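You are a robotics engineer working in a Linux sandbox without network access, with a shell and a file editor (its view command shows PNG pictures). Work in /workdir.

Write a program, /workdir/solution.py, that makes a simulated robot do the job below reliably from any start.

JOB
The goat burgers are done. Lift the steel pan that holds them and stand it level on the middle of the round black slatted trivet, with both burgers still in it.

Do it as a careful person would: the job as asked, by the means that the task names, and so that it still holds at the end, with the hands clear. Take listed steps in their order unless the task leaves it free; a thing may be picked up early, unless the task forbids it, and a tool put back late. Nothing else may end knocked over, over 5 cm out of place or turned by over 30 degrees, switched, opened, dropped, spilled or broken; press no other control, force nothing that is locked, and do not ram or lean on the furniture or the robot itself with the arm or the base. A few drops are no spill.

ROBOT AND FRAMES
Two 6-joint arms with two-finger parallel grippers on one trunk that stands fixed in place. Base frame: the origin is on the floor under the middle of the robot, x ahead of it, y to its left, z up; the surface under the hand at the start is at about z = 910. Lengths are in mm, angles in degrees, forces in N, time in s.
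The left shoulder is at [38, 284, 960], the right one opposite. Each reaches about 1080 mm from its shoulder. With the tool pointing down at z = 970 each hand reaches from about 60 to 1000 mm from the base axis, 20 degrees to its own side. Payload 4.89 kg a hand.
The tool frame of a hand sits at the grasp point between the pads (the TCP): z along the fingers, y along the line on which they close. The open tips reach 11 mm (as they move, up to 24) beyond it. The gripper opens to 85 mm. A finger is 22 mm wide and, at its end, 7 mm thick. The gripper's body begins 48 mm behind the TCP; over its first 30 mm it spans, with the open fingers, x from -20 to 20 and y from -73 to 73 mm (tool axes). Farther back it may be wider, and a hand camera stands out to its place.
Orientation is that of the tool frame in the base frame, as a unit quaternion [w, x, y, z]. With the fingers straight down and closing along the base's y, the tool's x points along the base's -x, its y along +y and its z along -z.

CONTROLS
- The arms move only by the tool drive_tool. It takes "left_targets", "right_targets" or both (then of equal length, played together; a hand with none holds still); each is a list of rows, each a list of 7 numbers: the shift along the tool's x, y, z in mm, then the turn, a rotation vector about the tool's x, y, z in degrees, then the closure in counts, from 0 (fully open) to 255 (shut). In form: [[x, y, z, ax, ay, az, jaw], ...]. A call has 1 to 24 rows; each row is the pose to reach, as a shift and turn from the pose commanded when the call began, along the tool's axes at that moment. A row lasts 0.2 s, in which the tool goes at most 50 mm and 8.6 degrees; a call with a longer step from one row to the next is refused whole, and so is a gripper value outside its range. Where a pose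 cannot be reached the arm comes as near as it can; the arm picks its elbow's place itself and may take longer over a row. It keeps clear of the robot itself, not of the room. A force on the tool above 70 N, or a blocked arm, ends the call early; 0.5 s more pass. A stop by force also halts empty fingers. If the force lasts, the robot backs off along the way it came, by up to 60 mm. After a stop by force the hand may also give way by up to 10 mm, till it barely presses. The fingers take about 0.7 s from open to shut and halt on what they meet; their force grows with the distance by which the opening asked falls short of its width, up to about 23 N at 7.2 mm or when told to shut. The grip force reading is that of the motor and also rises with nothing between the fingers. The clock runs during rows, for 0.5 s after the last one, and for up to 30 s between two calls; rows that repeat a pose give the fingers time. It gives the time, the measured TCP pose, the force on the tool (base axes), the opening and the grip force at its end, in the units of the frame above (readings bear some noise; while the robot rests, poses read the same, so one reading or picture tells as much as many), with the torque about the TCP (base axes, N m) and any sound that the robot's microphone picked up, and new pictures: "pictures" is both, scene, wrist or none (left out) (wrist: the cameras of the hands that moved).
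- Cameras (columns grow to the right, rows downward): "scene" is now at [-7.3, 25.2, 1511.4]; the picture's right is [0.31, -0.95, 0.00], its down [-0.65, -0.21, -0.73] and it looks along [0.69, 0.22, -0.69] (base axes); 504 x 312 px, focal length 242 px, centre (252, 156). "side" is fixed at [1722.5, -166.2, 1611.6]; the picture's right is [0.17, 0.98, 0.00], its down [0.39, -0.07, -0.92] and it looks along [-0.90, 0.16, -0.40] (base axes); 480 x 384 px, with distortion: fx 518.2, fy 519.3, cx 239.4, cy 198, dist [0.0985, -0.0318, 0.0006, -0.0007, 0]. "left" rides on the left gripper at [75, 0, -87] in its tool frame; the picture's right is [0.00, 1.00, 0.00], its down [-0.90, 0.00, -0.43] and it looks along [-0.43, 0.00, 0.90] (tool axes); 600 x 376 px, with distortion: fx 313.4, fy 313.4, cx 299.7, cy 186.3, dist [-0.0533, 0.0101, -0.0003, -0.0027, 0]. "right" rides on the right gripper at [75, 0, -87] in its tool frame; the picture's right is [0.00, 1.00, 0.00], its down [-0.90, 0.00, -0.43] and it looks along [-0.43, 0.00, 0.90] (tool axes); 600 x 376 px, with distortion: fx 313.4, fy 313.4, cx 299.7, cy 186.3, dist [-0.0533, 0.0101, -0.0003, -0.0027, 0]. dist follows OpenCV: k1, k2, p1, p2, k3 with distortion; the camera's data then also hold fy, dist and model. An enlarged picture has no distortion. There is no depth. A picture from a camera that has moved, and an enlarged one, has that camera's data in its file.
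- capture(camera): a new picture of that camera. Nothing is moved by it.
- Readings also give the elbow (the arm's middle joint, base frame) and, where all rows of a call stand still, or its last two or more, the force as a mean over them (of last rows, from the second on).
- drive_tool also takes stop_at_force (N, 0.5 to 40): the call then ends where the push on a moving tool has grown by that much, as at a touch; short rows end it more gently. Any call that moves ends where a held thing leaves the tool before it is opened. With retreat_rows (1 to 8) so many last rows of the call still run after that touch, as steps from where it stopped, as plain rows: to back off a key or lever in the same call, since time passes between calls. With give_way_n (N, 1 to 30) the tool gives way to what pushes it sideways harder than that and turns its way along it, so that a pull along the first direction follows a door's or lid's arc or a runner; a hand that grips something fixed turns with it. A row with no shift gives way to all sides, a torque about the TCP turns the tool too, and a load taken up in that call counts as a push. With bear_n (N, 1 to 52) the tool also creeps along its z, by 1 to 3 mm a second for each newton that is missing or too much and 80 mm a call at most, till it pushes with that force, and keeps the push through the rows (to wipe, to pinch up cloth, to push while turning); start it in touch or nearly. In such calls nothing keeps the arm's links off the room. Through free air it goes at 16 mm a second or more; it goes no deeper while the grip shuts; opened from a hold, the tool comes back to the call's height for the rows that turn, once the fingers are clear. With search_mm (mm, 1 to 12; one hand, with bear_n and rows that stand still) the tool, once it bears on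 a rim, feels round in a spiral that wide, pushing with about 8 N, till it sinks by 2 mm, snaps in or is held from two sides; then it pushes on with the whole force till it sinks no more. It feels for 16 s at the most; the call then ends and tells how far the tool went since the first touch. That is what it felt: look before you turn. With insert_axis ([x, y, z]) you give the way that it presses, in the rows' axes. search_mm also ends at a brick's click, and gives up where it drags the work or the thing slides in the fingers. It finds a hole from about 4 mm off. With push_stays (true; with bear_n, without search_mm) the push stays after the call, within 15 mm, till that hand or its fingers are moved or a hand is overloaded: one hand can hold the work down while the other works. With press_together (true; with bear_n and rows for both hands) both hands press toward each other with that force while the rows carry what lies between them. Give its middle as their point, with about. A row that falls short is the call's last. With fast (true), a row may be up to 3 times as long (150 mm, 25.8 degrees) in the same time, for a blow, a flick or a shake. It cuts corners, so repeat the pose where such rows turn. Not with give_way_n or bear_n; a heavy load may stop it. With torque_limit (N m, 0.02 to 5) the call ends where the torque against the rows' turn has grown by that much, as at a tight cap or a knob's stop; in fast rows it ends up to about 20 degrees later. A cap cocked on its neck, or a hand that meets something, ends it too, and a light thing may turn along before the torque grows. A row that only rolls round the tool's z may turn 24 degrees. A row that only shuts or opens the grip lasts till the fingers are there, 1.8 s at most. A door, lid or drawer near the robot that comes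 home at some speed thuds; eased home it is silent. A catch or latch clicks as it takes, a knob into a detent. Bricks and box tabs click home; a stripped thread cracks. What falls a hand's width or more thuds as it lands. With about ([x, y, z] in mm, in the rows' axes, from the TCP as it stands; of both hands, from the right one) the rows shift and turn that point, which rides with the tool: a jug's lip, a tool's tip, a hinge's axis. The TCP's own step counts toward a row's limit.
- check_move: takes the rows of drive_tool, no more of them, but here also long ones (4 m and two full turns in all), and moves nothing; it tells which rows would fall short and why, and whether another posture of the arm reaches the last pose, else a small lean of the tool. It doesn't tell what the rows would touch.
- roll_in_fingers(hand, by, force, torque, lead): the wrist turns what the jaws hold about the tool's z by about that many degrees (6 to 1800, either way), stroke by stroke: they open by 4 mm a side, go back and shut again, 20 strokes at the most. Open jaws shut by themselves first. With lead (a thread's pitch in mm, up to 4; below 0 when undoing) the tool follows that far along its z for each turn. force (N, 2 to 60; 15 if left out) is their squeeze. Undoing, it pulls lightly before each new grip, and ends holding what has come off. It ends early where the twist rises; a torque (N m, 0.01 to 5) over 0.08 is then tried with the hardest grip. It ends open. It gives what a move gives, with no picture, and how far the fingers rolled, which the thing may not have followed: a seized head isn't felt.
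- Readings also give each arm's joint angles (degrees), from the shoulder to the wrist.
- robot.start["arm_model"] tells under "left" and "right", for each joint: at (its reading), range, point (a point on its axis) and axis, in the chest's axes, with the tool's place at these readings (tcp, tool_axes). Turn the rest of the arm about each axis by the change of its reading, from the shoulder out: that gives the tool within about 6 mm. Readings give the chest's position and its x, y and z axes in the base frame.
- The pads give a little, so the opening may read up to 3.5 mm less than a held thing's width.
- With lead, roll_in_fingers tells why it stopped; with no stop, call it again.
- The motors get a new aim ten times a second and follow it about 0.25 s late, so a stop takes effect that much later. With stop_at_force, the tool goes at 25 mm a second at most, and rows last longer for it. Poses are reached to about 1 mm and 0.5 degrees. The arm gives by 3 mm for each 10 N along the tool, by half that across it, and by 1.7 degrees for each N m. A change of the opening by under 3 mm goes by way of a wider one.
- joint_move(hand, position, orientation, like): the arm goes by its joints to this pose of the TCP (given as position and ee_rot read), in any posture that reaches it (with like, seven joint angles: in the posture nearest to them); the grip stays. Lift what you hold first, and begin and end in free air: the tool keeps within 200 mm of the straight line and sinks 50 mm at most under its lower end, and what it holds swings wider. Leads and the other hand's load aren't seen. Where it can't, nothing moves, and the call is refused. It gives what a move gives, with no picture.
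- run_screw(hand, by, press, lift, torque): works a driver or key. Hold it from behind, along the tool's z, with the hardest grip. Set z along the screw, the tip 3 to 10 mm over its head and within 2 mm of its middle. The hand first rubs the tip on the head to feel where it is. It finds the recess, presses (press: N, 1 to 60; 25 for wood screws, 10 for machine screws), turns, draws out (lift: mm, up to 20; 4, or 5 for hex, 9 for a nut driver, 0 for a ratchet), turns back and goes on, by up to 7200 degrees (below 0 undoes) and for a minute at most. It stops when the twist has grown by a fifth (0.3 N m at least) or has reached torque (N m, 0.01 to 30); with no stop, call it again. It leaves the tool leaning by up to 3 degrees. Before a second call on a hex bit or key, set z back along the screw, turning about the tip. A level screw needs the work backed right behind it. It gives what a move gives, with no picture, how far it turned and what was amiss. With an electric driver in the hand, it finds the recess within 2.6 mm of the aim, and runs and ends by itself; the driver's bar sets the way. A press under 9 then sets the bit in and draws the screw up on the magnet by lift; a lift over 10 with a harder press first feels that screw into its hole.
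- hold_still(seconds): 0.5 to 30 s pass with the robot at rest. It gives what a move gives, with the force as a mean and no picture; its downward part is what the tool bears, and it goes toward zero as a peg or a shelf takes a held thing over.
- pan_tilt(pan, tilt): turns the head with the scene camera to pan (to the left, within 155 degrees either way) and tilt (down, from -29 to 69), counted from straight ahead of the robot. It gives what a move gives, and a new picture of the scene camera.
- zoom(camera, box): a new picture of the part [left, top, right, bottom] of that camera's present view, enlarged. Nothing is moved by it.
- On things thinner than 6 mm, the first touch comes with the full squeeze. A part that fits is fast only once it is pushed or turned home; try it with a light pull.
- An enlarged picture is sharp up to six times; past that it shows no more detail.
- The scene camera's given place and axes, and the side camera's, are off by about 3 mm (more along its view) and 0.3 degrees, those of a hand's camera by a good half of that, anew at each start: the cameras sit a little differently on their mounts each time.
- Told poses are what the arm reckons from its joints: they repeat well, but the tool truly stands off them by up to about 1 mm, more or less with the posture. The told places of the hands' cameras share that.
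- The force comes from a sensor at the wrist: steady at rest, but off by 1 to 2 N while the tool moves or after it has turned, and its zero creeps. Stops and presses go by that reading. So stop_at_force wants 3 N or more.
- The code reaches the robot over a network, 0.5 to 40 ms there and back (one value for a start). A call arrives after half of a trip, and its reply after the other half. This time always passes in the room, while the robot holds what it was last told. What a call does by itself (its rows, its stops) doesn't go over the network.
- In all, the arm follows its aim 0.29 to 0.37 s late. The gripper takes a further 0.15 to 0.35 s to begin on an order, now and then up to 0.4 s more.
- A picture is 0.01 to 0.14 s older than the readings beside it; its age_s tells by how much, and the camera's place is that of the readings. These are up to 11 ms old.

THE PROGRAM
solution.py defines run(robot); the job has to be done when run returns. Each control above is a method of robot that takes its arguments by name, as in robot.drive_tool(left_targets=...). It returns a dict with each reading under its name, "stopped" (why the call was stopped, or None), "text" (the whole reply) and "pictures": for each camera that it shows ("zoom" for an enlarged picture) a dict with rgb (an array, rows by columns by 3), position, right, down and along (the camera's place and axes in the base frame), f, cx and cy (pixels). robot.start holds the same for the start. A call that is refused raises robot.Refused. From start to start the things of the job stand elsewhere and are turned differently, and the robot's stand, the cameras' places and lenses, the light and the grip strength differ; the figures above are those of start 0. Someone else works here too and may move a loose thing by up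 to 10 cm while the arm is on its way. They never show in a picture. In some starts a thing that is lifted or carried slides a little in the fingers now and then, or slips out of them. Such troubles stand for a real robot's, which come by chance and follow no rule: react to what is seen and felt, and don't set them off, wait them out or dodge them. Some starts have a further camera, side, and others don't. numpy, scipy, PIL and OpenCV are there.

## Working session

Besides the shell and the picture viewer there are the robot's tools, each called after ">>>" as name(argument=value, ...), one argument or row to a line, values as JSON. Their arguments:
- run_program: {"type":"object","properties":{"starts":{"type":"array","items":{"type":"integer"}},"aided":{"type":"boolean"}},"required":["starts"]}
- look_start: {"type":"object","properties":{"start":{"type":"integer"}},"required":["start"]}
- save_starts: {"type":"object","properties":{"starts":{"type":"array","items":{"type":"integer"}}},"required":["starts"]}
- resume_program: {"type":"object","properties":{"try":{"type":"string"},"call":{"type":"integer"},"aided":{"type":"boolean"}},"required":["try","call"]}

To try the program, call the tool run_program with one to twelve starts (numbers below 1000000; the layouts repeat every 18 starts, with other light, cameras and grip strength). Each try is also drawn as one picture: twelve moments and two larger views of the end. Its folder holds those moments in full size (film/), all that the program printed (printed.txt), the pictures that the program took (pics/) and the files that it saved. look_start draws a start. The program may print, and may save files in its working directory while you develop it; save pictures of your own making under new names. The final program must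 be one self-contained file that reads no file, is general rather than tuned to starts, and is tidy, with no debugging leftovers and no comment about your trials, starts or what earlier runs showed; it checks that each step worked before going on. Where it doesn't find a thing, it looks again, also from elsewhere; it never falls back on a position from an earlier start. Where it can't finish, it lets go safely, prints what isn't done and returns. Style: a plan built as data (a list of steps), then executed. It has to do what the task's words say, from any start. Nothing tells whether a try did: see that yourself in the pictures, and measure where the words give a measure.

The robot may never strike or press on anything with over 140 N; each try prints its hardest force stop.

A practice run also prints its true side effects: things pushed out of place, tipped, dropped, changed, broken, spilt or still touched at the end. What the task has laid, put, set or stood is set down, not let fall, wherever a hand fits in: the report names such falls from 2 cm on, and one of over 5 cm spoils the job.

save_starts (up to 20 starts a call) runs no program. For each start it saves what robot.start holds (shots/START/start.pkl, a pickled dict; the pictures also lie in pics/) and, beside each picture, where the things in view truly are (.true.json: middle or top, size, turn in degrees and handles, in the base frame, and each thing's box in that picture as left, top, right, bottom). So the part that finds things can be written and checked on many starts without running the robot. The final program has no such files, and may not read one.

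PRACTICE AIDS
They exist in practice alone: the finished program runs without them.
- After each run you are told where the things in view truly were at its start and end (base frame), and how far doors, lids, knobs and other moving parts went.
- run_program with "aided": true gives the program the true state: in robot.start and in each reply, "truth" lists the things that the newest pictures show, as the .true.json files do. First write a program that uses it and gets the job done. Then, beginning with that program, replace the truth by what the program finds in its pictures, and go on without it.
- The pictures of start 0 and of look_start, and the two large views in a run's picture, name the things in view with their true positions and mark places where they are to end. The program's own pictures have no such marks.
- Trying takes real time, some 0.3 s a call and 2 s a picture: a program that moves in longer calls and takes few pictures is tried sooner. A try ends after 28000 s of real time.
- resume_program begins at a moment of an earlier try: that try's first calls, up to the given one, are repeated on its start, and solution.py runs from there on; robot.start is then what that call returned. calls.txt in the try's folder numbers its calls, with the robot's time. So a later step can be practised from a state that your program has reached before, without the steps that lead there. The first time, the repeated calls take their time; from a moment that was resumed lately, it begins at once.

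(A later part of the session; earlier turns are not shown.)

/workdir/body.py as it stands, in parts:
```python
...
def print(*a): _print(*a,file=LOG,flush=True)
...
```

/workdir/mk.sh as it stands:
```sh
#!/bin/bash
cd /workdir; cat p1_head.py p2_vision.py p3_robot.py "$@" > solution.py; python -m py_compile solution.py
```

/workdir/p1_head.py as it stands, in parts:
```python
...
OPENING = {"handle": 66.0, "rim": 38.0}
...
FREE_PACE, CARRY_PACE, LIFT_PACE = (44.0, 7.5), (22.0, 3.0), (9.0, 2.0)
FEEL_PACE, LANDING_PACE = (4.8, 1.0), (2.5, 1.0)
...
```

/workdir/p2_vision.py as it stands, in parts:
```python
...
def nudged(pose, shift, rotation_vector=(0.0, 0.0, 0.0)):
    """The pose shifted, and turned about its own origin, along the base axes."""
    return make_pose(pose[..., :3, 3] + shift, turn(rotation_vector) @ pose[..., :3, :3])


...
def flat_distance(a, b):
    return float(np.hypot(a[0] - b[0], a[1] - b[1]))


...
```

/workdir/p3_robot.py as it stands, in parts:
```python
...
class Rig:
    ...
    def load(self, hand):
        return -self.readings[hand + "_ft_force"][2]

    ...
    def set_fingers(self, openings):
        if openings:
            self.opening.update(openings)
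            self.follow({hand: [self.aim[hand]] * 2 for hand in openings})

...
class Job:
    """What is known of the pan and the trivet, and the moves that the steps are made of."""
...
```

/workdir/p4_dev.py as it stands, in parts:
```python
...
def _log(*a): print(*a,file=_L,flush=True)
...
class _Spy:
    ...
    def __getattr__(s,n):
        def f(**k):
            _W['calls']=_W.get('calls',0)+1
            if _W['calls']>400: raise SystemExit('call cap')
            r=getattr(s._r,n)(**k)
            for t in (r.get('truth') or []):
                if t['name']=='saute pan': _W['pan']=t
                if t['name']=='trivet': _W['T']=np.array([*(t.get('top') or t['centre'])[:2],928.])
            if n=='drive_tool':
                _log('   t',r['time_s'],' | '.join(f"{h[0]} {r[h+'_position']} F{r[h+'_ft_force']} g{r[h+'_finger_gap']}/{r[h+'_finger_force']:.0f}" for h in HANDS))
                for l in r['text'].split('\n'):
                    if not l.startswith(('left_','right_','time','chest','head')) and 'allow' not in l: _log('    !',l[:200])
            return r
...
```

```bash
cd /workdir && cat > p5_fault.py <<'EOF'

# ======== practice-only fault injection, keyed by the layout (trivet place)
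_LAY=__LAY__
_FAULTS=__FAULTS__
_S={'legs':0,'done':set()}
def _fault(job):
    if 'f' not in _S and job.trivet is not None:
        k=min(_LAY,key=lambda k:flat_distance(_LAY[k][:2],job.trivet)+flat_distance(_LAY[k][2:],job.pan[:3,3])); _S['f']=_FAULTS.get(k,{}); print('FAULT',_S['f'])
    return _S.get('f',{})
def _fire(job,when):
    a=_fault(job).get(when)
    if a is None or when in _S['done']: return
    _S['done'].add(when); _log('INJECT',when,a)
    if a[0]=='open':
        hs=[h for h in a[1:] if h in job.holding]
        job.rig.set_fingers({h:OPENING[job.part[h]]-10 for h in hs}); job.rig.set_fingers({h:0.0 for h in hs})
    if a[0]=='pan': job.pan=nudged(job.pan,(a[1],a[2],0),(0,0,a[3]))
    if a[0]=='trivet': job.trivet=job.trivet+(a[1],a[2],0)
_mp=Job.move_pan
def _move_pan(s,goal,pace=CARRY_PACE,**o):
    r=_mp(s,goal,pace,**o)
    if pace==CARRY_PACE:
        _S['legs']+=1; _fire(s,'leg%d'%_S['legs'])
        if s.trivet is not None and flat_distance(goal[:3,3],s.trivet)<2: _fire(s,'arrived')
    if pace==FEEL_PACE: _fire(s,'low')
    return r
Job.move_pan=_move_pan
_st=Job.see_trivet
def _see_t(s,*a):
    r=_st(s,*a)
    if flat_distance(s.pan[:3,3],s.trivet)<100: _fire(s,'lastleg')
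    return r
Job.see_trivet=_see_t
def _wrap2(st):
    def f(job):
        n=_S[st.name]=_S.get(st.name,0)+1; _fire(job,f'{st.name}{n}'); st.action(job)
    return st._replace(action=f)
PLAN=[_wrap2(s) for s in PLAN]
EOF
cat > mkf.py <<'EOF'
import sys,json,glob,os,numpy as np
L={}
for k in range(18):
    W={}
    for f in glob.glob(f'shots/{k}/pics/*.true.json'):
        j=json.load(open(f)); j=j if isinstance(j,list) else j.get('things') or j.get('truth') or list(j.values())[0]
        for t in j: W[t['name']]=t
    T=W['trivet']; P=W['saute pan']['centre']; L[k]=[*(T.get('top') or T['centre'])[:2],P[0]+90,P[1]-84]
if len(sys.argv)<2: print({k:[int(x) for x in (*v[:2],v[2],v[3]-195-v[1])] for k,v in L.items()}); sys.exit()
open('p5_gen.py','w').write(open('p5_fault.py').read().replace('__LAY__',repr(L)).replace('__FAULTS__',sys.argv[1]))
os.system('./mk.sh p4_dev.py p5_gen.py')
EOF
python mkf.py
python mkf.py "{9:{'leg4':('open','left')},13:{'arrived':('open','left')},14:{'leg3':('open','right'),'hover2':('open','left')},16:{'hover1':('pan',-60,80,15),'lastleg':('trivet',25,-10)},17:{'grip1':('pan',-30,-25,0),'lastleg':('trivet',-70,-60),'low':('open','right')}}"
```

```text
{0: [533, -236, 633, 237], 1: [597, -297, 633, 298], 2: [518, -112, 633, 113], 3: [545, -249, 583, 250], 4: [582, -159, 683, 160], 5: [544, -168, 633, 119], 6: [528, -169, 633, 170], 7: [459, -190, 633, 141], 8: [647, -80, 683, 131], 9: [552, -189, 683, 190], 10: [438, -221, 583, 172], 11: [610, -100, 633, 151], 12: [658, -118, 683, 119], 13: [492, -54, 583, 105], 14: [490, -137, 633, 188], 15: [620, -288, 633, 289], 16: [607, -233, 633, 284], 17: [599, -151, 633, 152]}
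```

>>> run_program(
  starts=[9,13,14,16,17],
  aided=true,
)

```text
start 9: the program ran to its end; ended at 78 s after 95 calls; force stops 0; side effects: none; picture: runs/010_start9/film.png
truly, at the start (base frame, mm): saute pan middle [593.0, 280.0, 1045.0], turned 137.0 degrees; trivet top [552.0, -189.0, 928.0], turned -54.0 degrees; induction hob minus key middle [488.0, 187.0, 971.0], slid to -0.0 (shut 0.0, open 2.0); induction hob plus key middle [488.0, 137.0, 971.0], slid to -0.0 (shut 0.0, open 2.0); induction hob power key middle [488.0, 87.0, 971.0], slid to -0.0 (shut 0.0, open 2.0); goat burger middle [679.0, 245.0, 991.0]; goat burger middle [701.0, 154.0, 991.0]; induction hob middle [646.0, 192.0, 940.0], turned 90.0 degrees; trivet middle [552.0, -189.0, 919.0], turned -54.0 degrees; lid middle [935.0, 112.0, 1157.0], turned 85.0 degrees; dip spoon middle [726.0, 476.0, 949.0], turned -138.0 degrees
truly, at the end (base frame, mm): saute pan middle [519.0, -70.0, 1002.0], turned 105.0 degrees; trivet top [552.0, -189.0, 928.0], turned -54.0 degrees; induction hob power key middle [488.0, 87.0, 971.0], slid to -0.0 (shut 0.0, open 2.0); induction hob plus key middle [488.0, 137.0, 971.0], slid to -0.0 (shut 0.0, open 2.0); goat burger middle [540.0, -233.0, 948.0]; induction hob minus key middle [488.0, 187.0, 971.0], slid to -0.0 (shut 0.0, open 2.0); trivet middle [552.0, -189.0, 919.0], turned -54.0 degrees; goat burger middle [565.0, -135.0, 948.0]; induction hob middle [646.0, 192.0, 940.0], turned 90.0 degrees; induction hob plug middle [900.0, -313.0, 978.0], turned -180.0 degrees; induction hob cord middle [856.0, -118.0, 917.0]; utensil drawer middle [634.0, -80.0, 779.0], slid to 0.0 (shut 0.0, open 420.0)
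truly, parts that move: induction hob minus key slides from 0 (shut) to 2 (open) mm: -0 at the start, -0 to -0 on the way, -0 at the end; induction hob plus key slides from 0 (shut) to 2 (open) mm: -0 at the start, -0 to -0 on the way, -0 at the end; induction hob power key slides from 0 (shut) to 2 (open) mm: -0 at the start, -0 to -0 on the way, -0 at the end; cutlery drawer slides from 0 (shut) to 420 (open) mm: 0 at the start, 0 to 0 on the way, 0 at the end; utensil drawer slides from 0 (shut) to 420 (open) mm: 0 at the start, 0 to 0 on the way, 0 at the end
FAULT {'leg4': ('open', 'left')}
At the step 'carry', the pan is out of the left hand; going on from 'find pan'.
Done: the pan stands 3 mm from the trivet's middle, -2 mm from its top and tilted by 0.2 degrees, with both burgers in it.

start 13: the program ran to its end; ended at 109 s after 127 calls; force stops 0; side effects: none; picture: runs/010_start13/film.png
truly, at the start (base frame, mm): saute pan middle [493.0, 330.0, 1045.0], turned 137.0 degrees; trivet top [492.0, -54.0, 928.0], turned 70.0 degrees; induction hob minus key middle [388.0, 237.0, 971.0], slid to -0.0 (shut 0.0, open 2.0); induction hob plus key middle [388.0, 187.0, 971.0], slid to -0.0 (shut 0.0, open 2.0); induction hob power key middle [388.0, 137.0, 971.0], slid to -0.0 (shut 0.0, open 2.0); goat burger middle [579.0, 295.0, 991.0]; goat burger middle [601.0, 204.0, 991.0]; induction hob middle [546.0, 242.0, 940.0], turned 90.0 degrees; trivet middle [492.0, -54.0, 919.0], turned 70.0 degrees; lid middle [835.0, 162.0, 1157.0], turned 85.0 degrees
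truly, at the end (base frame, mm): saute pan middle [463.0, 63.0, 1002.0], turned 105.0 degrees; trivet top [492.0, -54.0, 928.0], turned 70.0 degrees; induction hob power key middle [388.0, 137.0, 971.0], slid to -0.0 (shut 0.0, open 2.0); induction hob plus key middle [388.0, 187.0, 971.0], slid to -0.0 (shut 0.0, open 2.0); induction hob minus key middle [388.0, 237.0, 971.0], slid to -0.0 (shut 0.0, open 2.0); goat burger middle [487.0, -102.0, 948.0]; induction hob middle [546.0, 242.0, 940.0], turned 90.0 degrees; goat burger middle [516.0, -10.0, 948.0]; trivet middle [492.0, -54.0, 919.0], turned 70.0 degrees; induction hob plug middle [800.0, -263.0, 978.0], turned -180.0 degrees; induction hob cord middle [756.0, -68.0, 917.0]; lid middle [835.0, 162.0, 1157.0], turned 85.0 degrees; oil bottle middle [835.0, 162.0, 1036.0], turned 85.0 degrees; utensil drawer middle [534.0, -30.0, 779.0], slid to 0.0 (shut 0.0, open 420.0)
truly, parts that move: induction hob minus key slides from 0 (shut) to 2 (open) mm: -0 at the start, -0 to -0 on the way, -0 at the end; induction hob plus key slides from 0 (shut) to 2 (open) mm: -0 at the start, -0 to -0 on the way, -0 at the end; induction hob power key slides from 0 (shut) to 2 (open) mm: -0 at the start, -0 to -0 on the way, -0 at the end; utensil drawer slides from 0 (shut) to 420 (open) mm: 0 at the start, 0 to 0 on the way, 0 at the end; cutlery drawer slides from 0 (shut) to 420 (open) mm: 0 at the start, 0 to 0 on the way, 0 at the end
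FAULT {'arrived': ('open', 'left')}
At the step 'carry', the pan is out of the left hand; going on from 'find pan'.
At the step 'carry', the pan is out of the left hand; going on from 'find pan'.
At the step 'carry', the pan is out of the left hand; going on from 'find pan'.
Done: the pan stands 2 mm from the trivet's middle, +1 mm from its top and tilted by 0.3 degrees, with both burgers in it.

start 14: the program ran to its end; ended at 94 s after 112 calls; force stops 0; side effects: none; picture: runs/010_start14/film.png
truly, at the start (base frame, mm): saute pan middle [543.0, 330.0, 1045.0], turned 137.0 degrees; trivet top [490.0, -137.0, 928.0], turned 136.0 degrees; induction hob minus key middle [438.0, 237.0, 971.0], slid to -0.0 (shut 0.0, open 2.0); induction hob plus key middle [438.0, 187.0, 971.0], slid to -0.0 (shut 0.0, open 2.0); goat burger middle [629.0, 295.0, 991.0]; induction hob power key middle [438.0, 137.0, 971.0], slid to -0.0 (shut 0.0, open 2.0); goat burger middle [651.0, 204.0, 991.0]; induction hob middle [596.0, 242.0, 940.0], turned 90.0 degrees; trivet middle [490.0, -137.0, 919.0], turned 136.0 degrees; lid middle [885.0, 162.0, 1157.0], turned 85.0 degrees; dip spoon middle [676.0, 526.0, 949.0], turned -138.0 degrees; oil bottle middle [885.0, 162.0, 1036.0], turned 85.0 degrees
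truly, at the end (base frame, mm): saute pan middle [457.0, -18.0, 1002.0], turned 104.0 degrees; trivet top [490.0, -137.0, 928.0], turned 136.0 degrees; induction hob power key middle [438.0, 137.0, 971.0], slid to -0.0 (shut 0.0, open 2.0); goat burger middle [476.0, -217.0, 948.0]; induction hob plus key middle [438.0, 187.0, 971.0], slid to -0.0 (shut 0.0, open 2.0); induction hob minus key middle [438.0, 237.0, 971.0], slid to -0.0 (shut 0.0, open 2.0); goat burger middle [508.0, -105.0, 948.0]; trivet middle [490.0, -137.0, 919.0], turned 136.0 degrees; induction hob middle [596.0, 242.0, 940.0], turned 90.0 degrees; induction hob plug middle [850.0, -263.0, 978.0], turned -180.0 degrees; induction hob cord middle [806.0, -68.0, 917.0]; utensil drawer middle [584.0, -30.0, 779.0], slid to 0.0 (shut 0.0, open 420.0)
truly, parts that move: induction hob minus key slides from 0 (shut) to 2 (open) mm: -0 at the start, -0 to -0 on the way, -0 at the end; induction hob plus key slides from 0 (shut) to 2 (open) mm: -0 at the start, -0 to -0 on the way, -0 at the end; induction hob power key slides from 0 (shut) to 2 (open) mm: -0 at the start, -0 to -0 on the way, -0 at the end; utensil drawer slides from 0 (shut) to 420 (open) mm: 0 at the start, 0 to 0 on the way, 0 at the end; cutlery drawer slides from 0 (shut) to 420 (open) mm: 0 at the start, 0 to 0 on the way, 0 at the end
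FAULT {'leg3': ('open', 'right'), 'hover2': ('open', 'left')}
At the step 'lift', the pan is out of the left hand; going on from 'find pan'.
At the step 'carry', the pan is out of the right hand; going on from 'find pan'.
Done: the pan stands 5 mm from the trivet's middle, +2 mm from its top and tilted by 0.9 degrees, with both burgers in it.

start 16: the program ran to its end; ended at 70 s after 106 calls; force stops 0; side effects: none; picture: runs/010_start16/film.png
truly, at the start (base frame, mm): saute pan middle [543.0, 330.0, 1045.0], turned 137.0 degrees; trivet top [607.0, -233.0, 928.0], turned 55.0 degrees; induction hob minus key middle [438.0, 237.0, 971.0], slid to -0.0 (shut 0.0, open 2.0); goat burger middle [629.0, 295.0, 991.0]; induction hob plus key middle [438.0, 187.0, 971.0], slid to -0.0 (shut 0.0, open 2.0); goat burger middle [651.0, 204.0, 991.0]; induction hob power key middle [438.0, 137.0, 971.0], slid to -0.0 (shut 0.0, open 2.0); induction hob middle [596.0, 242.0, 940.0], turned 90.0 degrees; lid middle [885.0, 162.0, 1157.0], turned 85.0 degrees
truly, at the end (base frame, mm): saute pan middle [573.0, -113.0, 1002.0], turned 104.0 degrees; trivet top [607.0, -233.0, 928.0], turned 55.0 degrees; goat burger middle [594.0, -278.0, 948.0]; goat burger middle [626.0, -190.0, 948.0]; trivet middle [607.0, -233.0, 919.0], turned 55.0 degrees; induction hob power key middle [438.0, 137.0, 971.0], slid to -0.0 (shut 0.0, open 2.0); induction hob plug middle [850.0, -263.0, 978.0], turned -180.0 degrees; induction hob plus key middle [438.0, 187.0, 971.0], slid to -0.0 (shut 0.0, open 2.0); induction hob minus key middle [438.0, 237.0, 971.0], slid to -0.0 (shut 0.0, open 2.0); induction hob middle [596.0, 242.0, 940.0], turned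 90.0 degrees; induction hob cord middle [806.0, -68.0, 917.0]; lid middle [885.0, 162.0, 1157.0], turned 85.0 degrees; utensil drawer middle [584.0, -30.0, 779.0], slid to 0.0 (shut 0.0, open 420.0); oil bottle middle [885.0, 162.0, 1036.0], turned 85.0 degrees
truly, parts that move: induction hob minus key slides from 0 (shut) to 2 (open) mm: -0 at the start, -0 to -0 on the way, -0 at the end; induction hob plus key slides from 0 (shut) to 2 (open) mm: -0 at the start, -0 to -0 on the way, -0 at the end; induction hob power key slides from 0 (shut) to 2 (open) mm: -0 at the start, -0 to -0 on the way, -0 at the end; cutlery drawer slides from 0 (shut) to 420 (open) mm: 0 at the start, 0 to 0 on the way, 0 at the end; utensil drawer slides from 0 (shut) to 420 (open) mm: 0 at the start, 0 to 0 on the way, 0 at the end
FAULT {'hover1': ('pan', -60, 80, 15), 'lastleg': ('trivet', 25, -10)}
Done: the pan stands 1 mm from the trivet's middle, +2 mm from its top and tilted by 0.5 degrees, with both burgers in it.

start 17: the program ran to its end; ended at 119 s after 164 calls; force stops 0; side effects: none; picture: runs/010_start17/film.png
truly, at the start (base frame, mm): saute pan middle [543.0, 280.0, 1045.0], turned 137.0 degrees; trivet top [599.0, -151.0, 928.0], turned -132.0 degrees; goat burger middle [629.0, 245.0, 991.0]; induction hob minus key middle [438.0, 187.0, 971.0], slid to -0.0 (shut 0.0, open 2.0); induction hob plus key middle [438.0, 137.0, 971.0], slid to -0.0 (shut 0.0, open 2.0); goat burger middle [651.0, 154.0, 991.0]; induction hob middle [596.0, 192.0, 940.0], turned 90.0 degrees; induction hob power key middle [438.0, 87.0, 971.0], slid to -0.0 (shut 0.0, open 2.0); trivet middle [599.0, -151.0, 919.0], turned -132.0 degrees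; lid middle [885.0, 112.0, 1157.0], turned 85.0 degrees; dip spoon middle [676.0, 476.0, 949.0], turned -138.0 degrees; induction hob plug middle [850.0, -313.0, 978.0], turned -180.0 degrees; oil bottle middle [885.0, 112.0, 1036.0], turned 85.0 degrees; induction hob cord middle [806.0, -118.0, 917.0]
truly, at the end (base frame, mm): saute pan middle [565.0, -30.0, 1002.0], turned 104.0 degrees; trivet top [599.0, -151.0, 928.0], turned -132.0 degrees; induction hob power key middle [438.0, 87.0, 971.0], slid to -0.0 (shut 0.0, open 2.0); goat burger middle [588.0, -197.0, 948.0]; induction hob plus key middle [438.0, 137.0, 971.0], slid to -0.0 (shut 0.0, open 2.0); induction hob minus key middle [438.0, 187.0, 971.0], slid to -0.0 (shut 0.0, open 2.0); induction hob middle [596.0, 192.0, 940.0], turned 90.0 degrees; goat burger middle [619.0, -107.0, 948.0]; trivet middle [599.0, -151.0, 919.0], turned -132.0 degrees; induction hob plug middle [850.0, -313.0, 978.0], turned -180.0 degrees; lid middle [885.0, 112.0, 1157.0], turned 85.0 degrees; induction hob cord middle [806.0, -118.0, 917.0]; oil bottle middle [885.0, 112.0, 1036.0], turned 85.0 degrees; utensil drawer middle [584.0, -80.0, 779.0], slid to 0.0 (shut 0.0, open 420.0); pepper mill middle [990.0, -90.0, 1000.0], turned 90.0 degrees
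truly, parts that move: induction hob minus key slides from 0 (shut) to 2 (open) mm: -0 at the start, -0 to -0 on the way, -0 at the end; induction hob plus key slides from 0 (shut) to 2 (open) mm: -0 at the start, -0 to -0 on the way, -0 at the end; induction hob power key slides from 0 (shut) to 2 (open) mm: -0 at the start, -0 to -0 on the way, -0 at the end; utensil drawer slides from 0 (shut) to 420 (open) mm: 0 at the start, 0 to 0 on the way, 0 at the end; cutlery drawer slides from 0 (shut) to 420 (open) mm: 0 at the start, 0 to 0 on the way, 0 at the end
FAULT {'grip1': ('pan', -30, -25, 0), 'lastleg': ('trivet', -70, -60), 'low': ('open', 'right')}
At the step 'grip', the fingers did not come round the pan; going on from 'put down'.
At the step 'carry', the pan has slid in the fingers; going on from 'put down'.
While putting the pan back, the pan is out of the right hand.
Done: the pan stands 1 mm from the trivet's middle, +1 mm from its top and tilted by 0.7 degrees, with both burgers in it.
```

```bash
cd /workdir && cat > sl.sh <<'EOF'
#!/bin/bash
sed -E 's/ +/ /g; s/True //; s/\.[0-9]([],])/\1/g; s/([0-9]{2,})\.[0-9]? /\1 /g; s/, /,/g; s/\[ /[/g; s/ [0-9]\.[0-9]s / /; s/moved/mv/; s/the force on the tool changed.*/force/' | cut -c1-${1:-150}
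EOF
echo == 9; sed -n '/INJECT/,/STEP set down/p' runs/010_start9/log.txt | ./sl.sh 130; echo == 13; grep -E "pan#|SETB|INJ|!" runs/010_start13/log.txt | tail -17 | ./sl.sh 130;  echo == 14; sed -n '/INJECT hover/,/STEP set down/p' runs/010_start14/log.txt | grep -E "pan#|SETB|INJ|!" | ./sl.sh 130
```

```text
== 9
INJECT leg4 ('open','left')
 t 35 l [502,78,1080] F[-1,0,-0] g56.0/0 | r [625,-230,1067] F[-0,-3,-7] g7.2/23
 t 37 l [503,78,1080] F[-1,-0,-0] g0.0/16 | r [625,-230,1067] F[-0,-3,-7] g7.6/23
 t 39 l [502,78,1080] F[-0,0,-0] g66.4/0 | r [625,-230,1067] F[-0,-3,-7] g7.6/23
 t 41 l [503,78,1180] F[-0,0,-0] g66.4/0 | r [625,-230,1067] F[-0,-3,-7] g7.6/23
SETBACK Setback('the pan is out of the left hand')
STEP find pan
 pan#14 [595 -126 954] h108 t15 mv 101 sup 0.88 slide [16] ERR [-1. 0.3 -1] 108 15
STEP find trivet
STEP free handle
 t 45 l [503,79,1180] F[-0,0,-0] g66.4/0 | r [636,-249,1023] F[-0,1,-4] g5.2/21
 ! stopped in row 14 (right hand): force
 pan#15 [595 -134 930] h107 t7.2 mv 49 sup 0.89 slide [17] ERR [-0.7 -0.5 -1. ] 107 7
STEP hover
 t 48 l [535,110,1101] F[-1,0,-0] g66.4/0 | r [636,-249,1023] F[1,-1,-1] g5.2/21
 pan#16 [596 -134 929] h107 t7.0 mv 1.4 sup 0.89 slide [18] ERR [-1. 0. -1] 107 7
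STEP grip
 t 53 l [531,99,1001] F[-0,-0,0] g66.4/0 | r [636,-248,1024] F[-0,1,-2] g5.2/21
 pan#17 [597 -136 931] h107 t7.1 mv 3.2 sup 0.83 slide [16] ERR [-0.4 -2.5 0] 107 7
 t 56 l [531,99,1002] F[0,1,0] g26.0/23 | r [636,-248,1024] F[0,1,-2] g5.2/22
STEP lift
 t 60 l [526,89,1092] F[1,-4,-6] g26.0/23 | r [633,-257,1078] F[-1,3,-9] g4.4/21
 pan#18 [597 -136 998 ] h107 t0.2 mv 2.6 sup 0.80 slide [4,15] ERR [-0. -2.2 0] 107 1
STEP carry
 t 62 l [491,38,1093] F[0,-2,-6] g26.0/23 | r [581,-312,1079] F[-1,3,-8] g4.4/21
 pan#19 [553 -188 998] h105 t0.5 mv 3.0 sup 0.78 slide [3,17] ERR [0.5 -2. -0] 104 1
 trivet#20 [548 -191 928 ] 0.54 slat 0.00
 trivet#21 [548 -191 928 ] 0.91 slat 0.00 least_arc
STEP set down
== 13
 pan#13 [552 90 987] h119 t7.3 mv 0.7 sup 0.91 slide [0] ERR [0.8 -0.2 1] 119 7
 pan#14 [553 92 985 ] h119 t7.2 mv 3.4 sup 0.84 slide [2] ERR [1.2 1.4 -0] 119 7
 pan#15 [552 90 1002] h118 t0.8 mv 4.5 sup 0.82 slide [2,0] ERR [0.6 0.9 -0] 118 0
 pan#16 [522 18 1003] h111 t0.4 mv 1.9 sup 0.80 slide [1,0] ERR [0.3 0.5 0] 111 0
INJECT arrived ('open','left')
SETBACK Setback('the pan is out of the left hand')
 pan#19 [504 -73 961] h104 t16 mv 99 sup 0.91 slide [5] ERR [0.1 0.5 1] 104 16
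 ! stopped in row 16 (right hand): force
 pan#20 [509 -82 931] h103 t1.6 mv 67 sup 0.88 slide [5] ERR [0.4 -0.4 0] 103 1
 pan#21 [509 -80 931] h103 t1.0 mv 2.9 sup 0.88 slide [6] ERR [0.3 0.6 1] 103 1
 pan#22 [508 -79 929] h102 t1.1 mv 2.9 sup 0.83 slide [8] ERR [0.3 2.3 -0] 103 1
 pan#23 [508 -80 1003] h102 t0.5 mv 2.9 sup 0.79 slide [2,5] ERR [0.7 0.6 0] 103 0
 pan#24 [494 -53 999] h105 t0.4 mv 2.5 sup 0.80 slide [2,7] ERR [0.4 0.6 0] 105 0
 pan#27 [494 -53 944] h105 t0.6 mv 1.6 sup 0.72 slide [0,7] ERR [-0.6 1.4 2] 105 0
 ! stopped in row 9 (left hand): force
 pan#28 [495 -54 929] h105 t0.4 mv 1.5 sup 0.79 slide [1,7] ERR [0.4 0.7 1] 105 0
 pan#29 [495 -55 928] h105 t0.3 mv 1.2 sup 0.94 slide [] ERR [0.6 -0.3 1. ] 105 0
== 14
INJECT hover2 ('open','left')
 pan#8 [644 242 986] h136 t7.3 mv 2.2 sup 0.92 slide [-1] ERR [2.6 -1.3 0] 136 7
 pan#9 [645 242 987] h136 t7.1 mv 2.2 sup 0.86 slide [-1] ERR [3.7 -1.8 2] 136 7
 pan#10 [648 242 1001] h136 t0.4 mv 3.1 sup 0.71 slide [-4,-1] ERR [6.5 -2.3 2] 136 1
 pan#11 [616 166 1002] h130 t0.8 mv 1.7 sup 0.75 slide [-4,-1] ERR [4.6 -2.5 3] 129 1
 pan#13 [585 91 1002] h123 t0.6 mv 0.9 sup 0.77 slide [-4,-1] ERR [4.4 -2.5 2] 123 1
INJECT leg3 ('open','right')
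SETBACK Setback('the pan is out of the right hand')
 pan#15 [541 41 956 ] h115 t14 mv 80 sup 0.75 slide [1] ERR [1.2 1.6 0. ] 115 14
 pan#16 [543 42 955] h116 t14 mv 2.0 sup 0.73 slide [1] ERR [2.4 1.5 -0] 115 14
 pan#17 [543 40 955] h116 t14 mv 1.7 sup 0.69 slide [1] ERR [3.1 0.2 -0] 115 14
 pan#18 [546 41 999] h114 t3.8 mv 5.2 sup 0.81 slide [0,-2] ERR [3.7 -1. 0] 114 4
 pan#19 [546 40 1002] h114 t0.5 mv 1.8 sup 0.79 slide [-0,-3] ERR [3.7 -1.4 1] 114 1
 pan#20 [519 -47 1002] h110 t0.3 mv 1.6 sup 0.79 slide [-0,-3] ERR [3.4 -1. 2. ] 109 1
 pan#22 [495 -135 998] h105 t2.4 mv 4.4 sup 0.74 slide [0,-0] ERR [3.7 -1.1 2] 104 3
```

```bash
cd /workdir && echo == 16; sed -n '/INJECT last/,/STEP set down/p' runs/010_start16/log.txt | grep -v "^   t" | ./sl.sh 130; echo == 17; sed -n '/INJECT grip/,/STEP hover/p' runs/010_start17/log.txt | ./sl.sh 130;  sed -n '/INJECT low/,/STEP hover/p' runs/010_start17/log.txt | ./sl.sh 130; sed -n '/INJECT last/,/STEP set down/p' runs/010_start17/log.txt | grep -v "^   t" | ./sl.sh 130
```

```text
== 16
INJECT lastleg ('trivet',25,-10)
 pan#21 [631 -240 1000] h105 t0.3 mv 1.8 sup 0.79 slide [4,3] ERR [-0.1 0.9 -2] 104 0
 trivet#22 [604 -228 928 ] 0.76 slat 0.24
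 trivet#23 [604 -228 928 ] 0.93 slat 0.24 least_arc
 pan#24 [632 -158 1001 ] h110 t0.5 mv 1.2 sup 0.78 slide [4,3] ERR [0. 0.9 -2] 110 1
 trivet#25 [604 -228 928 ] 0.77 slat 0.23
 trivet#26 [604 -228 928 ] 0.93 slat 0.23 least_arc
 pan#27 [632 -77 1001] h115 t0.3 mv 1.9 sup 0.74 slide [4,2] ERR [-0.6 0.8 -1] 115 1
 trivet#28 [604 -228 928.] 0.96 slat 0.45
 pan#29 [619 -154 1001 ] h110 t0.5 mv 1.1 sup 0.79 slide [4,3] ERR [-0.3 1.2 -2] 110 1
 trivet#30 [604 -228 928 ] 0.68 slat 0.27
 trivet#31 [604 -228 928 ] 0.88 slat 0.27 least_arc
 pan#32 [607 -230 1001] h105 t0.6 mv 1.2 sup 0.80 slide [4,4] ERR [0.8 1.5 -3. ] 104 1
 trivet#33 [604 -228 928 ] 0.62 slat 0.00
 trivet#34 [604 -228 928 ] 0.93 slat 0.00 least_arc
STEP set down
== 17
INJECT grip1 ('pan',-30,-25,0)
STEP grip
 t 16 l [461,315,1079] F[0,0,1] g66.5/0 | r [706,92,1061] F[0,-0,0] g37.9/0
 ! stopped in row 19 (left hand): force
 t 17 l [461,315,1079] F[-0,0,0] g66.5/0 | r [706,92,1061] F[0,0,0] g37.9/0
 t 19 l [461,316,1179] F[0,-0,0] g66.5/0 | r [708,93,1161] F[0,-0,-0] g37.9/0
SETBACK Setback('the fingers did not come round the pan')
STEP put down
STEP find pan
 pan#6 [635 198 969] h139 t0.4 mv 42 sup 0.96 slide [] ERR [0.1 -1.6 -0] 138 0
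STEP find trivet
STEP free handle
STEP hover
INJECT low ('open','right')
 t 64 l [481,333,1072] F[0,0,-7] g24.7/26 | r [729,113,1066] F[0,-0,0] g28.1/0
 t 66 l [481,333,1072] F[0,0,-6] g24.7/26 | r [729,114,1066] F[0,-0,0] g0.0/21
 t 68 l [481,333,1072] F[0,0,-6] g24.7/26 | r [730,112,1066] F[-0,-0,0] g37.9/0
 t 70 l [481,333,1072] F[0,0,-6] g24.7/26 | r [729,113,1166] F[-0,0,-0] g37.9/0
 t 71 l [481,334,1059] F[0,-0,-4] g24.7/26 | r [729,113,1166] F[0,0,0] g37.9/0
 ! stopped in row 5 (left hand): force
 t 72 l [482,334,1059] F[-0,-0,-6] g24.7/26 | r [729,113,1166] F[0,-0,0] g37.9/0
 ! stopped in row 2 (left hand): force
 t 74 l [482,334,1059] F[-0,0,-0] g66.5/0 | r [729,113,1166] F[-0,0,0] g37.9/0
 t 76 l [480,333,1159] F[-0,0,-0] g66.5/0 | r [729,113,1166] F[-0,0,-0] g37.9/0
STEP find pan
 pan#34 [634 196 971] h138 t0.3 mv 15 sup 0.98 slide [] ERR [1. -1. 0] 138 0
STEP find trivet
STEP free handle
STEP hover
INJECT lastleg ('trivet',-70,-60)
 pan#17 [566 -136 997] h109 t0.6 mv 0.6 sup 0.80 slide [3,11] ERR [-0.1 -0.5 -2] 109 1
 trivet#18 [581 -143 928 ] 0.29 slat 0.00
 trivet#19 [564 -172 928 ] 0.37 slat 0.00 least_arc
 pan#20 [529 -211 997] h105 t0.8 mv 3.7 sup 0.78 slide [5,14] ERR [0.3 -1.4 -0. ] 105 2
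 trivet#21 [577 -148 928 ] 0.47 slat 0.00
 trivet#22 [555 -176 928 ] 0.41 slat 0.00 least_arc
 pan#23 [550 -129 996] h111 t0.9 mv 3.3 sup 0.79 slide [9,14] ERR [0.6 -1.6 -0] 111 1
 trivet#24 [562 -147 928 ] 0.06 slat 0.00
 trivet#25 [518 -179 928.] 0.14 slat 0.05 least_arc
 pan#26 [573 -47 997 ] h118 t0.9 mv 2.0 sup 0.84 slide [8,14] ERR [0.9 -1.1 0] 118 1
 trivet#27 [596 -148 928 ] 0.62 slat 0.45
 trivet#28 [566 -171 928 ] 0.39 slat 0.22 least_arc
 pan#29 [593 34 998] h125 t0.8 mv 1.3 sup 0.83 slide [9,14] ERR [0.5 -1.3 0. ] 125 1
 trivet#30 [596 -148 928 ] 0.96 slat 0.40
 pan#31 [615 116 999] h132 t0.7 mv 0.5 sup 0.83 slide [8,14] ERR [1.1 -1.1 0] 132 1
 pan#32 [636 198 999] h139 t0.5 mv 1.7 sup 0.82 slide [8,15] ERR [0.3 -0.7 0] 138 1
SETBACK Setback('the pan has slid in the fingers')
STEP put down
 pan#33 [635 197 1000] h138 t0.1 mv 1.7 sup 0.82 slide [8,14] ERR [1. -0.7 0] 138 0
INJECT low ('open','right')
 ! stopped in row 5 (left hand): force
 ! stopped in row 2 (left hand): force
STEP find pan
 pan#34 [634 196 971] h138 t0.3 mv 15 sup 0.98 slide [] ERR [1. -1. 0] 138 0
STEP find trivet
STEP free handle
STEP hover
 pan#35 [634 196 970] h138 t0.3 mv 1.3 sup 0.97 slide [] ERR [1.3 -1.3 -0] 138 0
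STEP grip
 pan#36 [634 197 969] h138 t0.3 mv 2.0 sup 0.87 slide [] ERR [0.9 -0.4 -1] 138 0
STEP lift
 pan#37 [633 195 996] h138 t0.6 mv 5.2 sup 0.75 slide [2,0] ERR [-0.9 -0.8 -2. ] 138 1
STEP carry
 pan#38 [625 110 996] h130 t0.5 mv 1.8 sup 0.79 slide [2,0] ERR [-0.3 -0.1 -2] 130 1
 trivet#39 [595 -149 928 ] 0.97 slat 0.41
 pan#40 [618 22 999] h121 t1.2 mv 4.1 sup 0.80 slide [5,0] ERR [0.7 -0.5 -3. ] 121 1
 trivet#41 [596 -149 928 ] 0.96 slat 0.46
 pan#42 [606 -63 1000] h113 t0.8 mv 2.0 sup 0.82 slide [6,-0] ERR [0.4 -0.6 -2] 113 1
 trivet#43 [596 -148 928 ] 0.70 slat 0.34
 trivet#44 [596 -148 928 ] 0.88 slat 0.34 least_arc
 pan#45 [597 -151 998] h104 t1.0 mv 4.0 sup 0.80 slide [10,-0] ERR [0.5 -1.1 -0] 105 1
 trivet#46 [594 -151 928 ] 0.55 slat 0.00
 trivet#47 [594 -151 928 ] 0.93 slat 0.00 least_arc
STEP set down
```

```bash
cd /workdir && python mkf.py "{0:{'leg3':('open','left','right')},1:{'leg4':('open','left'),'hover2':('open','right')},15:{'arrived':('open','left')},10:{'low':('open','left')},3:{'arrived':('open','right')}}"
```

```text
(no output)
```

>>> run_program(
  starts=[0,1,15,10,3],
  aided=true,
)

```text
start 0: the program ran to its end; ended at 76 s after 93 calls; force stops 0; side effects: none; picture: runs/011_start0/film.png
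truly, at the start (base frame, mm): saute pan middle [543.0, 280.0, 1045.0], turned 137.0 degrees; trivet top [533.0, -236.0, 928.0], turned 127.0 degrees; goat burger middle [629.0, 245.0, 991.0]; induction hob minus key middle [438.0, 187.0, 971.0], slid to -0.0 (shut 0.0, open 2.0); goat burger middle [651.0, 154.0, 991.0]; induction hob plus key middle [438.0, 137.0, 971.0], slid to -0.0 (shut 0.0, open 2.0); induction hob middle [596.0, 192.0, 940.0], turned 90.0 degrees; induction hob power key middle [438.0, 87.0, 971.0], slid to -0.0 (shut 0.0, open 2.0); lid middle [885.0, 112.0, 1157.0], turned 85.0 degrees; trivet middle [533.0, -236.0, 919.0], turned 127.0 degrees; dip spoon middle [676.0, 476.0, 949.0], turned -138.0 degrees; oil bottle middle [885.0, 112.0, 1036.0], turned 85.0 degrees
truly, at the end (base frame, mm): saute pan middle [499.0, -116.0, 1002.0], turned 104.0 degrees; trivet top [533.0, -237.0, 928.0], turned 127.0 degrees; induction hob power key middle [438.0, 87.0, 971.0], slid to -0.0 (shut 0.0, open 2.0); induction hob plus key middle [438.0, 137.0, 971.0], slid to -0.0 (shut 0.0, open 2.0); goat burger middle [519.0, -279.0, 948.0]; induction hob minus key middle [438.0, 187.0, 971.0], slid to -0.0 (shut 0.0, open 2.0); trivet middle [533.0, -237.0, 919.0], turned 127.0 degrees; goat burger middle [557.0, -189.0, 948.0]; induction hob middle [596.0, 192.0, 940.0], turned 90.0 degrees; induction hob plug middle [850.0, -313.0, 978.0], turned -180.0 degrees; lid middle [885.0, 112.0, 1157.0], turned 85.0 degrees; utensil drawer middle [584.0, -80.0, 779.0], slid to 0.0 (shut 0.0, open 420.0); induction hob cord middle [806.0, -118.0, 917.0]
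truly, parts that move: induction hob minus key slides from 0 (shut) to 2 (open) mm: -0 at the start, -0 to -0 on the way, -0 at the end; induction hob plus key slides from 0 (shut) to 2 (open) mm: -0 at the start, -0 to -0 on the way, -0 at the end; induction hob power key slides from 0 (shut) to 2 (open) mm: -0 at the start, -0 to -0 on the way, -0 at the end; cutlery drawer slides from 0 (shut) to 420 (open) mm: 0 at the start, 0 to 0 on the way, 0 at the end; utensil drawer slides from 0 (shut) to 420 (open) mm: 0 at the start, 0 to 0 on the way, 0 at the end
FAULT {'leg3': ('open', 'left', 'right')}
At the step 'carry', the pan is out of the left and the right hand; going on from 'find pan'.
Done: the pan stands 1 mm from the trivet's middle, -2 mm from its top and tilted by 0.2 degrees, with both burgers in it.

start 1: the program ran to its end; ended at 87 s after 102 calls; force stops 0; side effects: none; picture: runs/011_start1/film.png
truly, at the start (base frame, mm): saute pan middle [543.0, 280.0, 1045.0], turned 137.0 degrees; trivet top [597.0, -297.0, 928.0], turned -136.0 degrees; induction hob plus key middle [438.0, 137.0, 971.0], slid to -0.0 (shut 0.0, open 2.0); induction hob minus key middle [438.0, 187.0, 971.0], slid to -0.0 (shut 0.0, open 2.0); induction hob power key middle [438.0, 87.0, 971.0], slid to -0.0 (shut 0.0, open 2.0); goat burger middle [629.0, 245.0, 991.0]; goat burger middle [651.0, 154.0, 991.0]; induction hob middle [596.0, 192.0, 940.0], turned 90.0 degrees; lid middle [885.0, 112.0, 1157.0], turned 85.0 degrees
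truly, at the end (base frame, mm): saute pan middle [565.0, -177.0, 1002.0], turned 104.0 degrees; trivet top [597.0, -297.0, 928.0], turned -136.0 degrees; goat burger middle [585.0, -340.0, 948.0]; induction hob power key middle [438.0, 87.0, 971.0], slid to -0.0 (shut 0.0, open 2.0); trivet middle [597.0, -297.0, 919.0], turned -136.0 degrees; goat burger middle [617.0, -251.0, 948.0]; induction hob plug middle [850.0, -313.0, 978.0], turned -180.0 degrees; induction hob middle [596.0, 192.0, 940.0], turned 90.0 degrees; lid middle [885.0, 112.0, 1157.0], turned 85.0 degrees; induction hob cord middle [806.0, -118.0, 917.0]; utensil drawer middle [584.0, -80.0, 779.0], slid to 0.0 (shut 0.0, open 420.0); oil bottle middle [885.0, 112.0, 1036.0], turned 85.0 degrees
truly, parts that move: induction hob plus key slides from 0 (shut) to 2 (open) mm: -0 at the start, -0 to -0 on the way, -0 at the end; induction hob minus key slides from 0 (shut) to 2 (open) mm: -0 at the start, -0 to -0 on the way, -0 at the end; induction hob power key slides from 0 (shut) to 2 (open) mm: -0 at the start, -0 to -0 on the way, -0 at the end; cutlery drawer slides from 0 (shut) to 420 (open) mm: 0 at the start, 0 to 0 on the way, 0 at the end; utensil drawer slides from 0 (shut) to 420 (open) mm: 0 at the start, 0 to 0 on the way, 0 at the end
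FAULT {'leg4': ('open', 'left'), 'hover2': ('open', 'right')}
At the step 'carry', the pan is out of the left hand; going on from 'find pan'.
Done: the pan stands 5 mm from the trivet's middle, +1 mm from its top and tilted by 0.6 degrees, with both burgers in it.

start 15: the program ran to its end; ended at 86 s after 111 calls; force stops 0; side effects: none; picture: runs/011_start15/film.png
truly, at the start (base frame, mm): saute pan middle [543.0, 280.0, 1045.0], turned 137.0 degrees; trivet top [620.0, -288.0, 928.0], turned -149.0 degrees; induction hob plus key middle [438.0, 137.0, 971.0], slid to -0.0 (shut 0.0, open 2.0); induction hob power key middle [438.0, 87.0, 971.0], slid to -0.0 (shut 0.0, open 2.0); induction hob minus key middle [438.0, 187.0, 971.0], slid to -0.0 (shut 0.0, open 2.0); goat burger middle [651.0, 154.0, 991.0]; induction hob middle [596.0, 192.0, 940.0], turned 90.0 degrees; goat burger middle [629.0, 245.0, 991.0]
truly, at the end (base frame, mm): saute pan middle [588.0, -168.0, 1002.0], turned 105.0 degrees; trivet top [620.0, -288.0, 928.0], turned -149.0 degrees; goat burger middle [609.0, -330.0, 948.0]; goat burger middle [635.0, -227.0, 948.0]; trivet middle [620.0, -288.0, 919.0], turned -149.0 degrees; induction hob plug middle [850.0, -313.0, 978.0], turned -180.0 degrees; induction hob power key middle [438.0, 87.0, 971.0], slid to -0.0 (shut 0.0, open 2.0); induction hob plus key middle [438.0, 137.0, 971.0], slid to -0.0 (shut 0.0, open 2.0); induction hob cord middle [806.0, -118.0, 917.0]; induction hob middle [596.0, 192.0, 940.0], turned 90.0 degrees; lid middle [885.0, 112.0, 1157.0], turned 85.0 degrees; utensil drawer middle [584.0, -80.0, 779.0], slid to 0.0 (shut 0.0, open 420.0); oil bottle middle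 [885.0, 112.0, 1036.0], turned 85.0 degrees
truly, parts that move: induction hob plus key slides from 0 (shut) to 2 (open) mm: -0 at the start, -0 to -0 on the way, -0 at the end; induction hob power key slides from 0 (shut) to 2 (open) mm: -0 at the start, -0 to -0 on the way, -0 at the end; induction hob minus key slides from 0 (shut) to 2 (open) mm: -0 at the start, -0 to -0 on the way, -0 at the end; cutlery drawer slides from 0 (shut) to 420 (open) mm: 0 at the start, 0 to 0 on the way, 0 at the end; utensil drawer slides from 0 (shut) to 420 (open) mm: 0 at the start, 0 to 0 on the way, 0 at the end
FAULT {'arrived': ('open', 'left')}
At the step 'carry', the pan is out of the left hand; going on from 'find pan'.
Done: the pan stands 1 mm from the trivet's middle, +2 mm from its top and tilted by 0.3 degrees, with both burgers in it.

start 10: the program ran to its end; ended at 70 s after 101 calls; force stops 0; side effects: none; picture: runs/011_start10/film.png
truly, at the start (base frame, mm): saute pan middle [493.0, 230.0, 1045.0], turned 137.0 degrees; trivet top [438.0, -221.0, 928.0], turned -149.0 degrees; induction hob minus key middle [388.0, 137.0, 971.0], slid to -0.0 (shut 0.0, open 2.0); trivet middle [438.0, -221.0, 919.0], turned -149.0 degrees; induction hob plus key middle [388.0, 87.0, 971.0], slid to -0.0 (shut 0.0, open 2.0); induction hob power key middle [388.0, 37.0, 971.0], slid to -0.0 (shut 0.0, open 2.0); goat burger middle [579.0, 195.0, 991.0]; goat burger middle [601.0, 104.0, 991.0]; induction hob plug middle [800.0, -363.0, 978.0], turned -180.0 degrees; induction hob middle [546.0, 142.0, 940.0], turned 90.0 degrees; induction hob cord middle [756.0, -168.0, 917.0]
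truly, at the end (base frame, mm): saute pan middle [406.0, -103.0, 1002.0], turned 105.0 degrees; trivet top [438.0, -221.0, 928.0], turned -149.0 degrees; induction hob power key middle [388.0, 37.0, 971.0], slid to -0.0 (shut 0.0, open 2.0); induction hob plus key middle [388.0, 87.0, 971.0], slid to -0.0 (shut 0.0, open 2.0); goat burger middle [430.0, -268.0, 948.0]; induction hob minus key middle [388.0, 137.0, 971.0], slid to -0.0 (shut 0.0, open 2.0); goat burger middle [460.0, -178.0, 948.0]; trivet middle [438.0, -221.0, 919.0], turned -149.0 degrees; induction hob middle [546.0, 142.0, 940.0], turned 90.0 degrees; induction hob plug middle [800.0, -363.0, 978.0], turned -180.0 degrees; induction hob cord middle [756.0, -168.0, 917.0]; utensil drawer middle [534.0, -130.0, 779.0], slid to 0.0 (shut 0.0, open 420.0)
truly, parts that move: induction hob minus key slides from 0 (shut) to 2 (open) mm: -0 at the start, -0 to -0 on the way, -0 at the end; induction hob plus key slides from 0 (shut) to 2 (open) mm: -0 at the start, -0 to -0 on the way, -0 at the end; induction hob power key slides from 0 (shut) to 2 (open) mm: -0 at the start, -0 to -0 on the way, -0 at the end; cutlery drawer slides from 0 (shut) to 420 (open) mm: 0 at the start, 0 to 0 on the way, 0 at the end; utensil drawer slides from 0 (shut) to 420 (open) mm: 0 at the start, 0 to 0 on the way, 0 at the end
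FAULT {'low': ('open', 'left')}
At the step 'set down', the pan came to rest 2 mm from the trivet's middle, +4 mm from its top and tilted by 2.7 degrees; going on from 'lift'.
Done: the pan stands 1 mm from the trivet's middle, -1 mm from its top and tilted by 0.4 degrees, with both burgers in it.

start 3: the program ran to its end; ended at 73 s after 96 calls; force stops 0; side effects: none; picture: runs/011_start3/film.png
truly, at the start (base frame, mm): saute pan middle [493.0, 280.0, 1045.0], turned 137.0 degrees; trivet top [545.0, -249.0, 928.0], turned -95.0 degrees; induction hob plus key middle [388.0, 137.0, 971.0], slid to -0.0 (shut 0.0, open 2.0); induction hob minus key middle [388.0, 187.0, 971.0], slid to -0.0 (shut 0.0, open 2.0); induction hob power key middle [388.0, 87.0, 971.0], slid to -0.0 (shut 0.0, open 2.0); goat burger middle [579.0, 245.0, 991.0]; goat burger middle [601.0, 154.0, 991.0]; induction hob middle [546.0, 192.0, 940.0], turned 90.0 degrees; trivet middle [545.0, -249.0, 919.0], turned -95.0 degrees
truly, at the end (base frame, mm): saute pan middle [512.0, -130.0, 1002.0], turned 104.0 degrees; trivet top [545.0, -249.0, 928.0], turned -95.0 degrees; goat burger middle [541.0, -320.0, 948.0]; induction hob power key middle [388.0, 87.0, 971.0], slid to -0.0 (shut 0.0, open 2.0); goat burger middle [567.0, -216.0, 948.0]; trivet middle [545.0, -249.0, 919.0], turned -95.0 degrees; induction hob plus key middle [388.0, 137.0, 971.0], slid to -0.0 (shut 0.0, open 2.0); induction hob plug middle [800.0, -313.0, 978.0], turned -180.0 degrees; induction hob minus key middle [388.0, 187.0, 971.0], slid to -0.0 (shut 0.0, open 2.0); induction hob middle [546.0, 192.0, 940.0], turned 90.0 degrees; lid middle [835.0, 112.0, 1157.0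], turned 85.0 degrees; induction hob cord middle [756.0, -118.0, 917.0]; utensil drawer middle [534.0, -80.0, 779.0], slid to 0.0 (shut 0.0, open 420.0); oil bottle middle [835.0, 112.0, 1036.0], turned 85.0 degrees
truly, parts that move: induction hob plus key slides from 0 (shut) to 2 (open) mm: -0 at the start, -0 to -0 on the way, -0 at the end; induction hob minus key slides from 0 (shut) to 2 (open) mm: -0 at the start, -0 to -0 on the way, -0 at the end; induction hob power key slides from 0 (shut) to 2 (open) mm: -0 at the start, -0 to -0 on the way, -0 at the end; cutlery drawer slides from 0 (shut) to 420 (open) mm: 0 at the start, 0 to 0 on the way, 0 at the end; utensil drawer slides from 0 (shut) to 420 (open) mm: 0 at the start, 0 to 0 on the way, 0 at the end
FAULT {'arrived': ('open', 'right')}
At the step 'carry', the pan is out of the right hand; going on from 'find pan'.
Done: the pan stands 0 mm from the trivet's middle, +3 mm from its top and tilted by 0.6 degrees, with both burgers in it.
```

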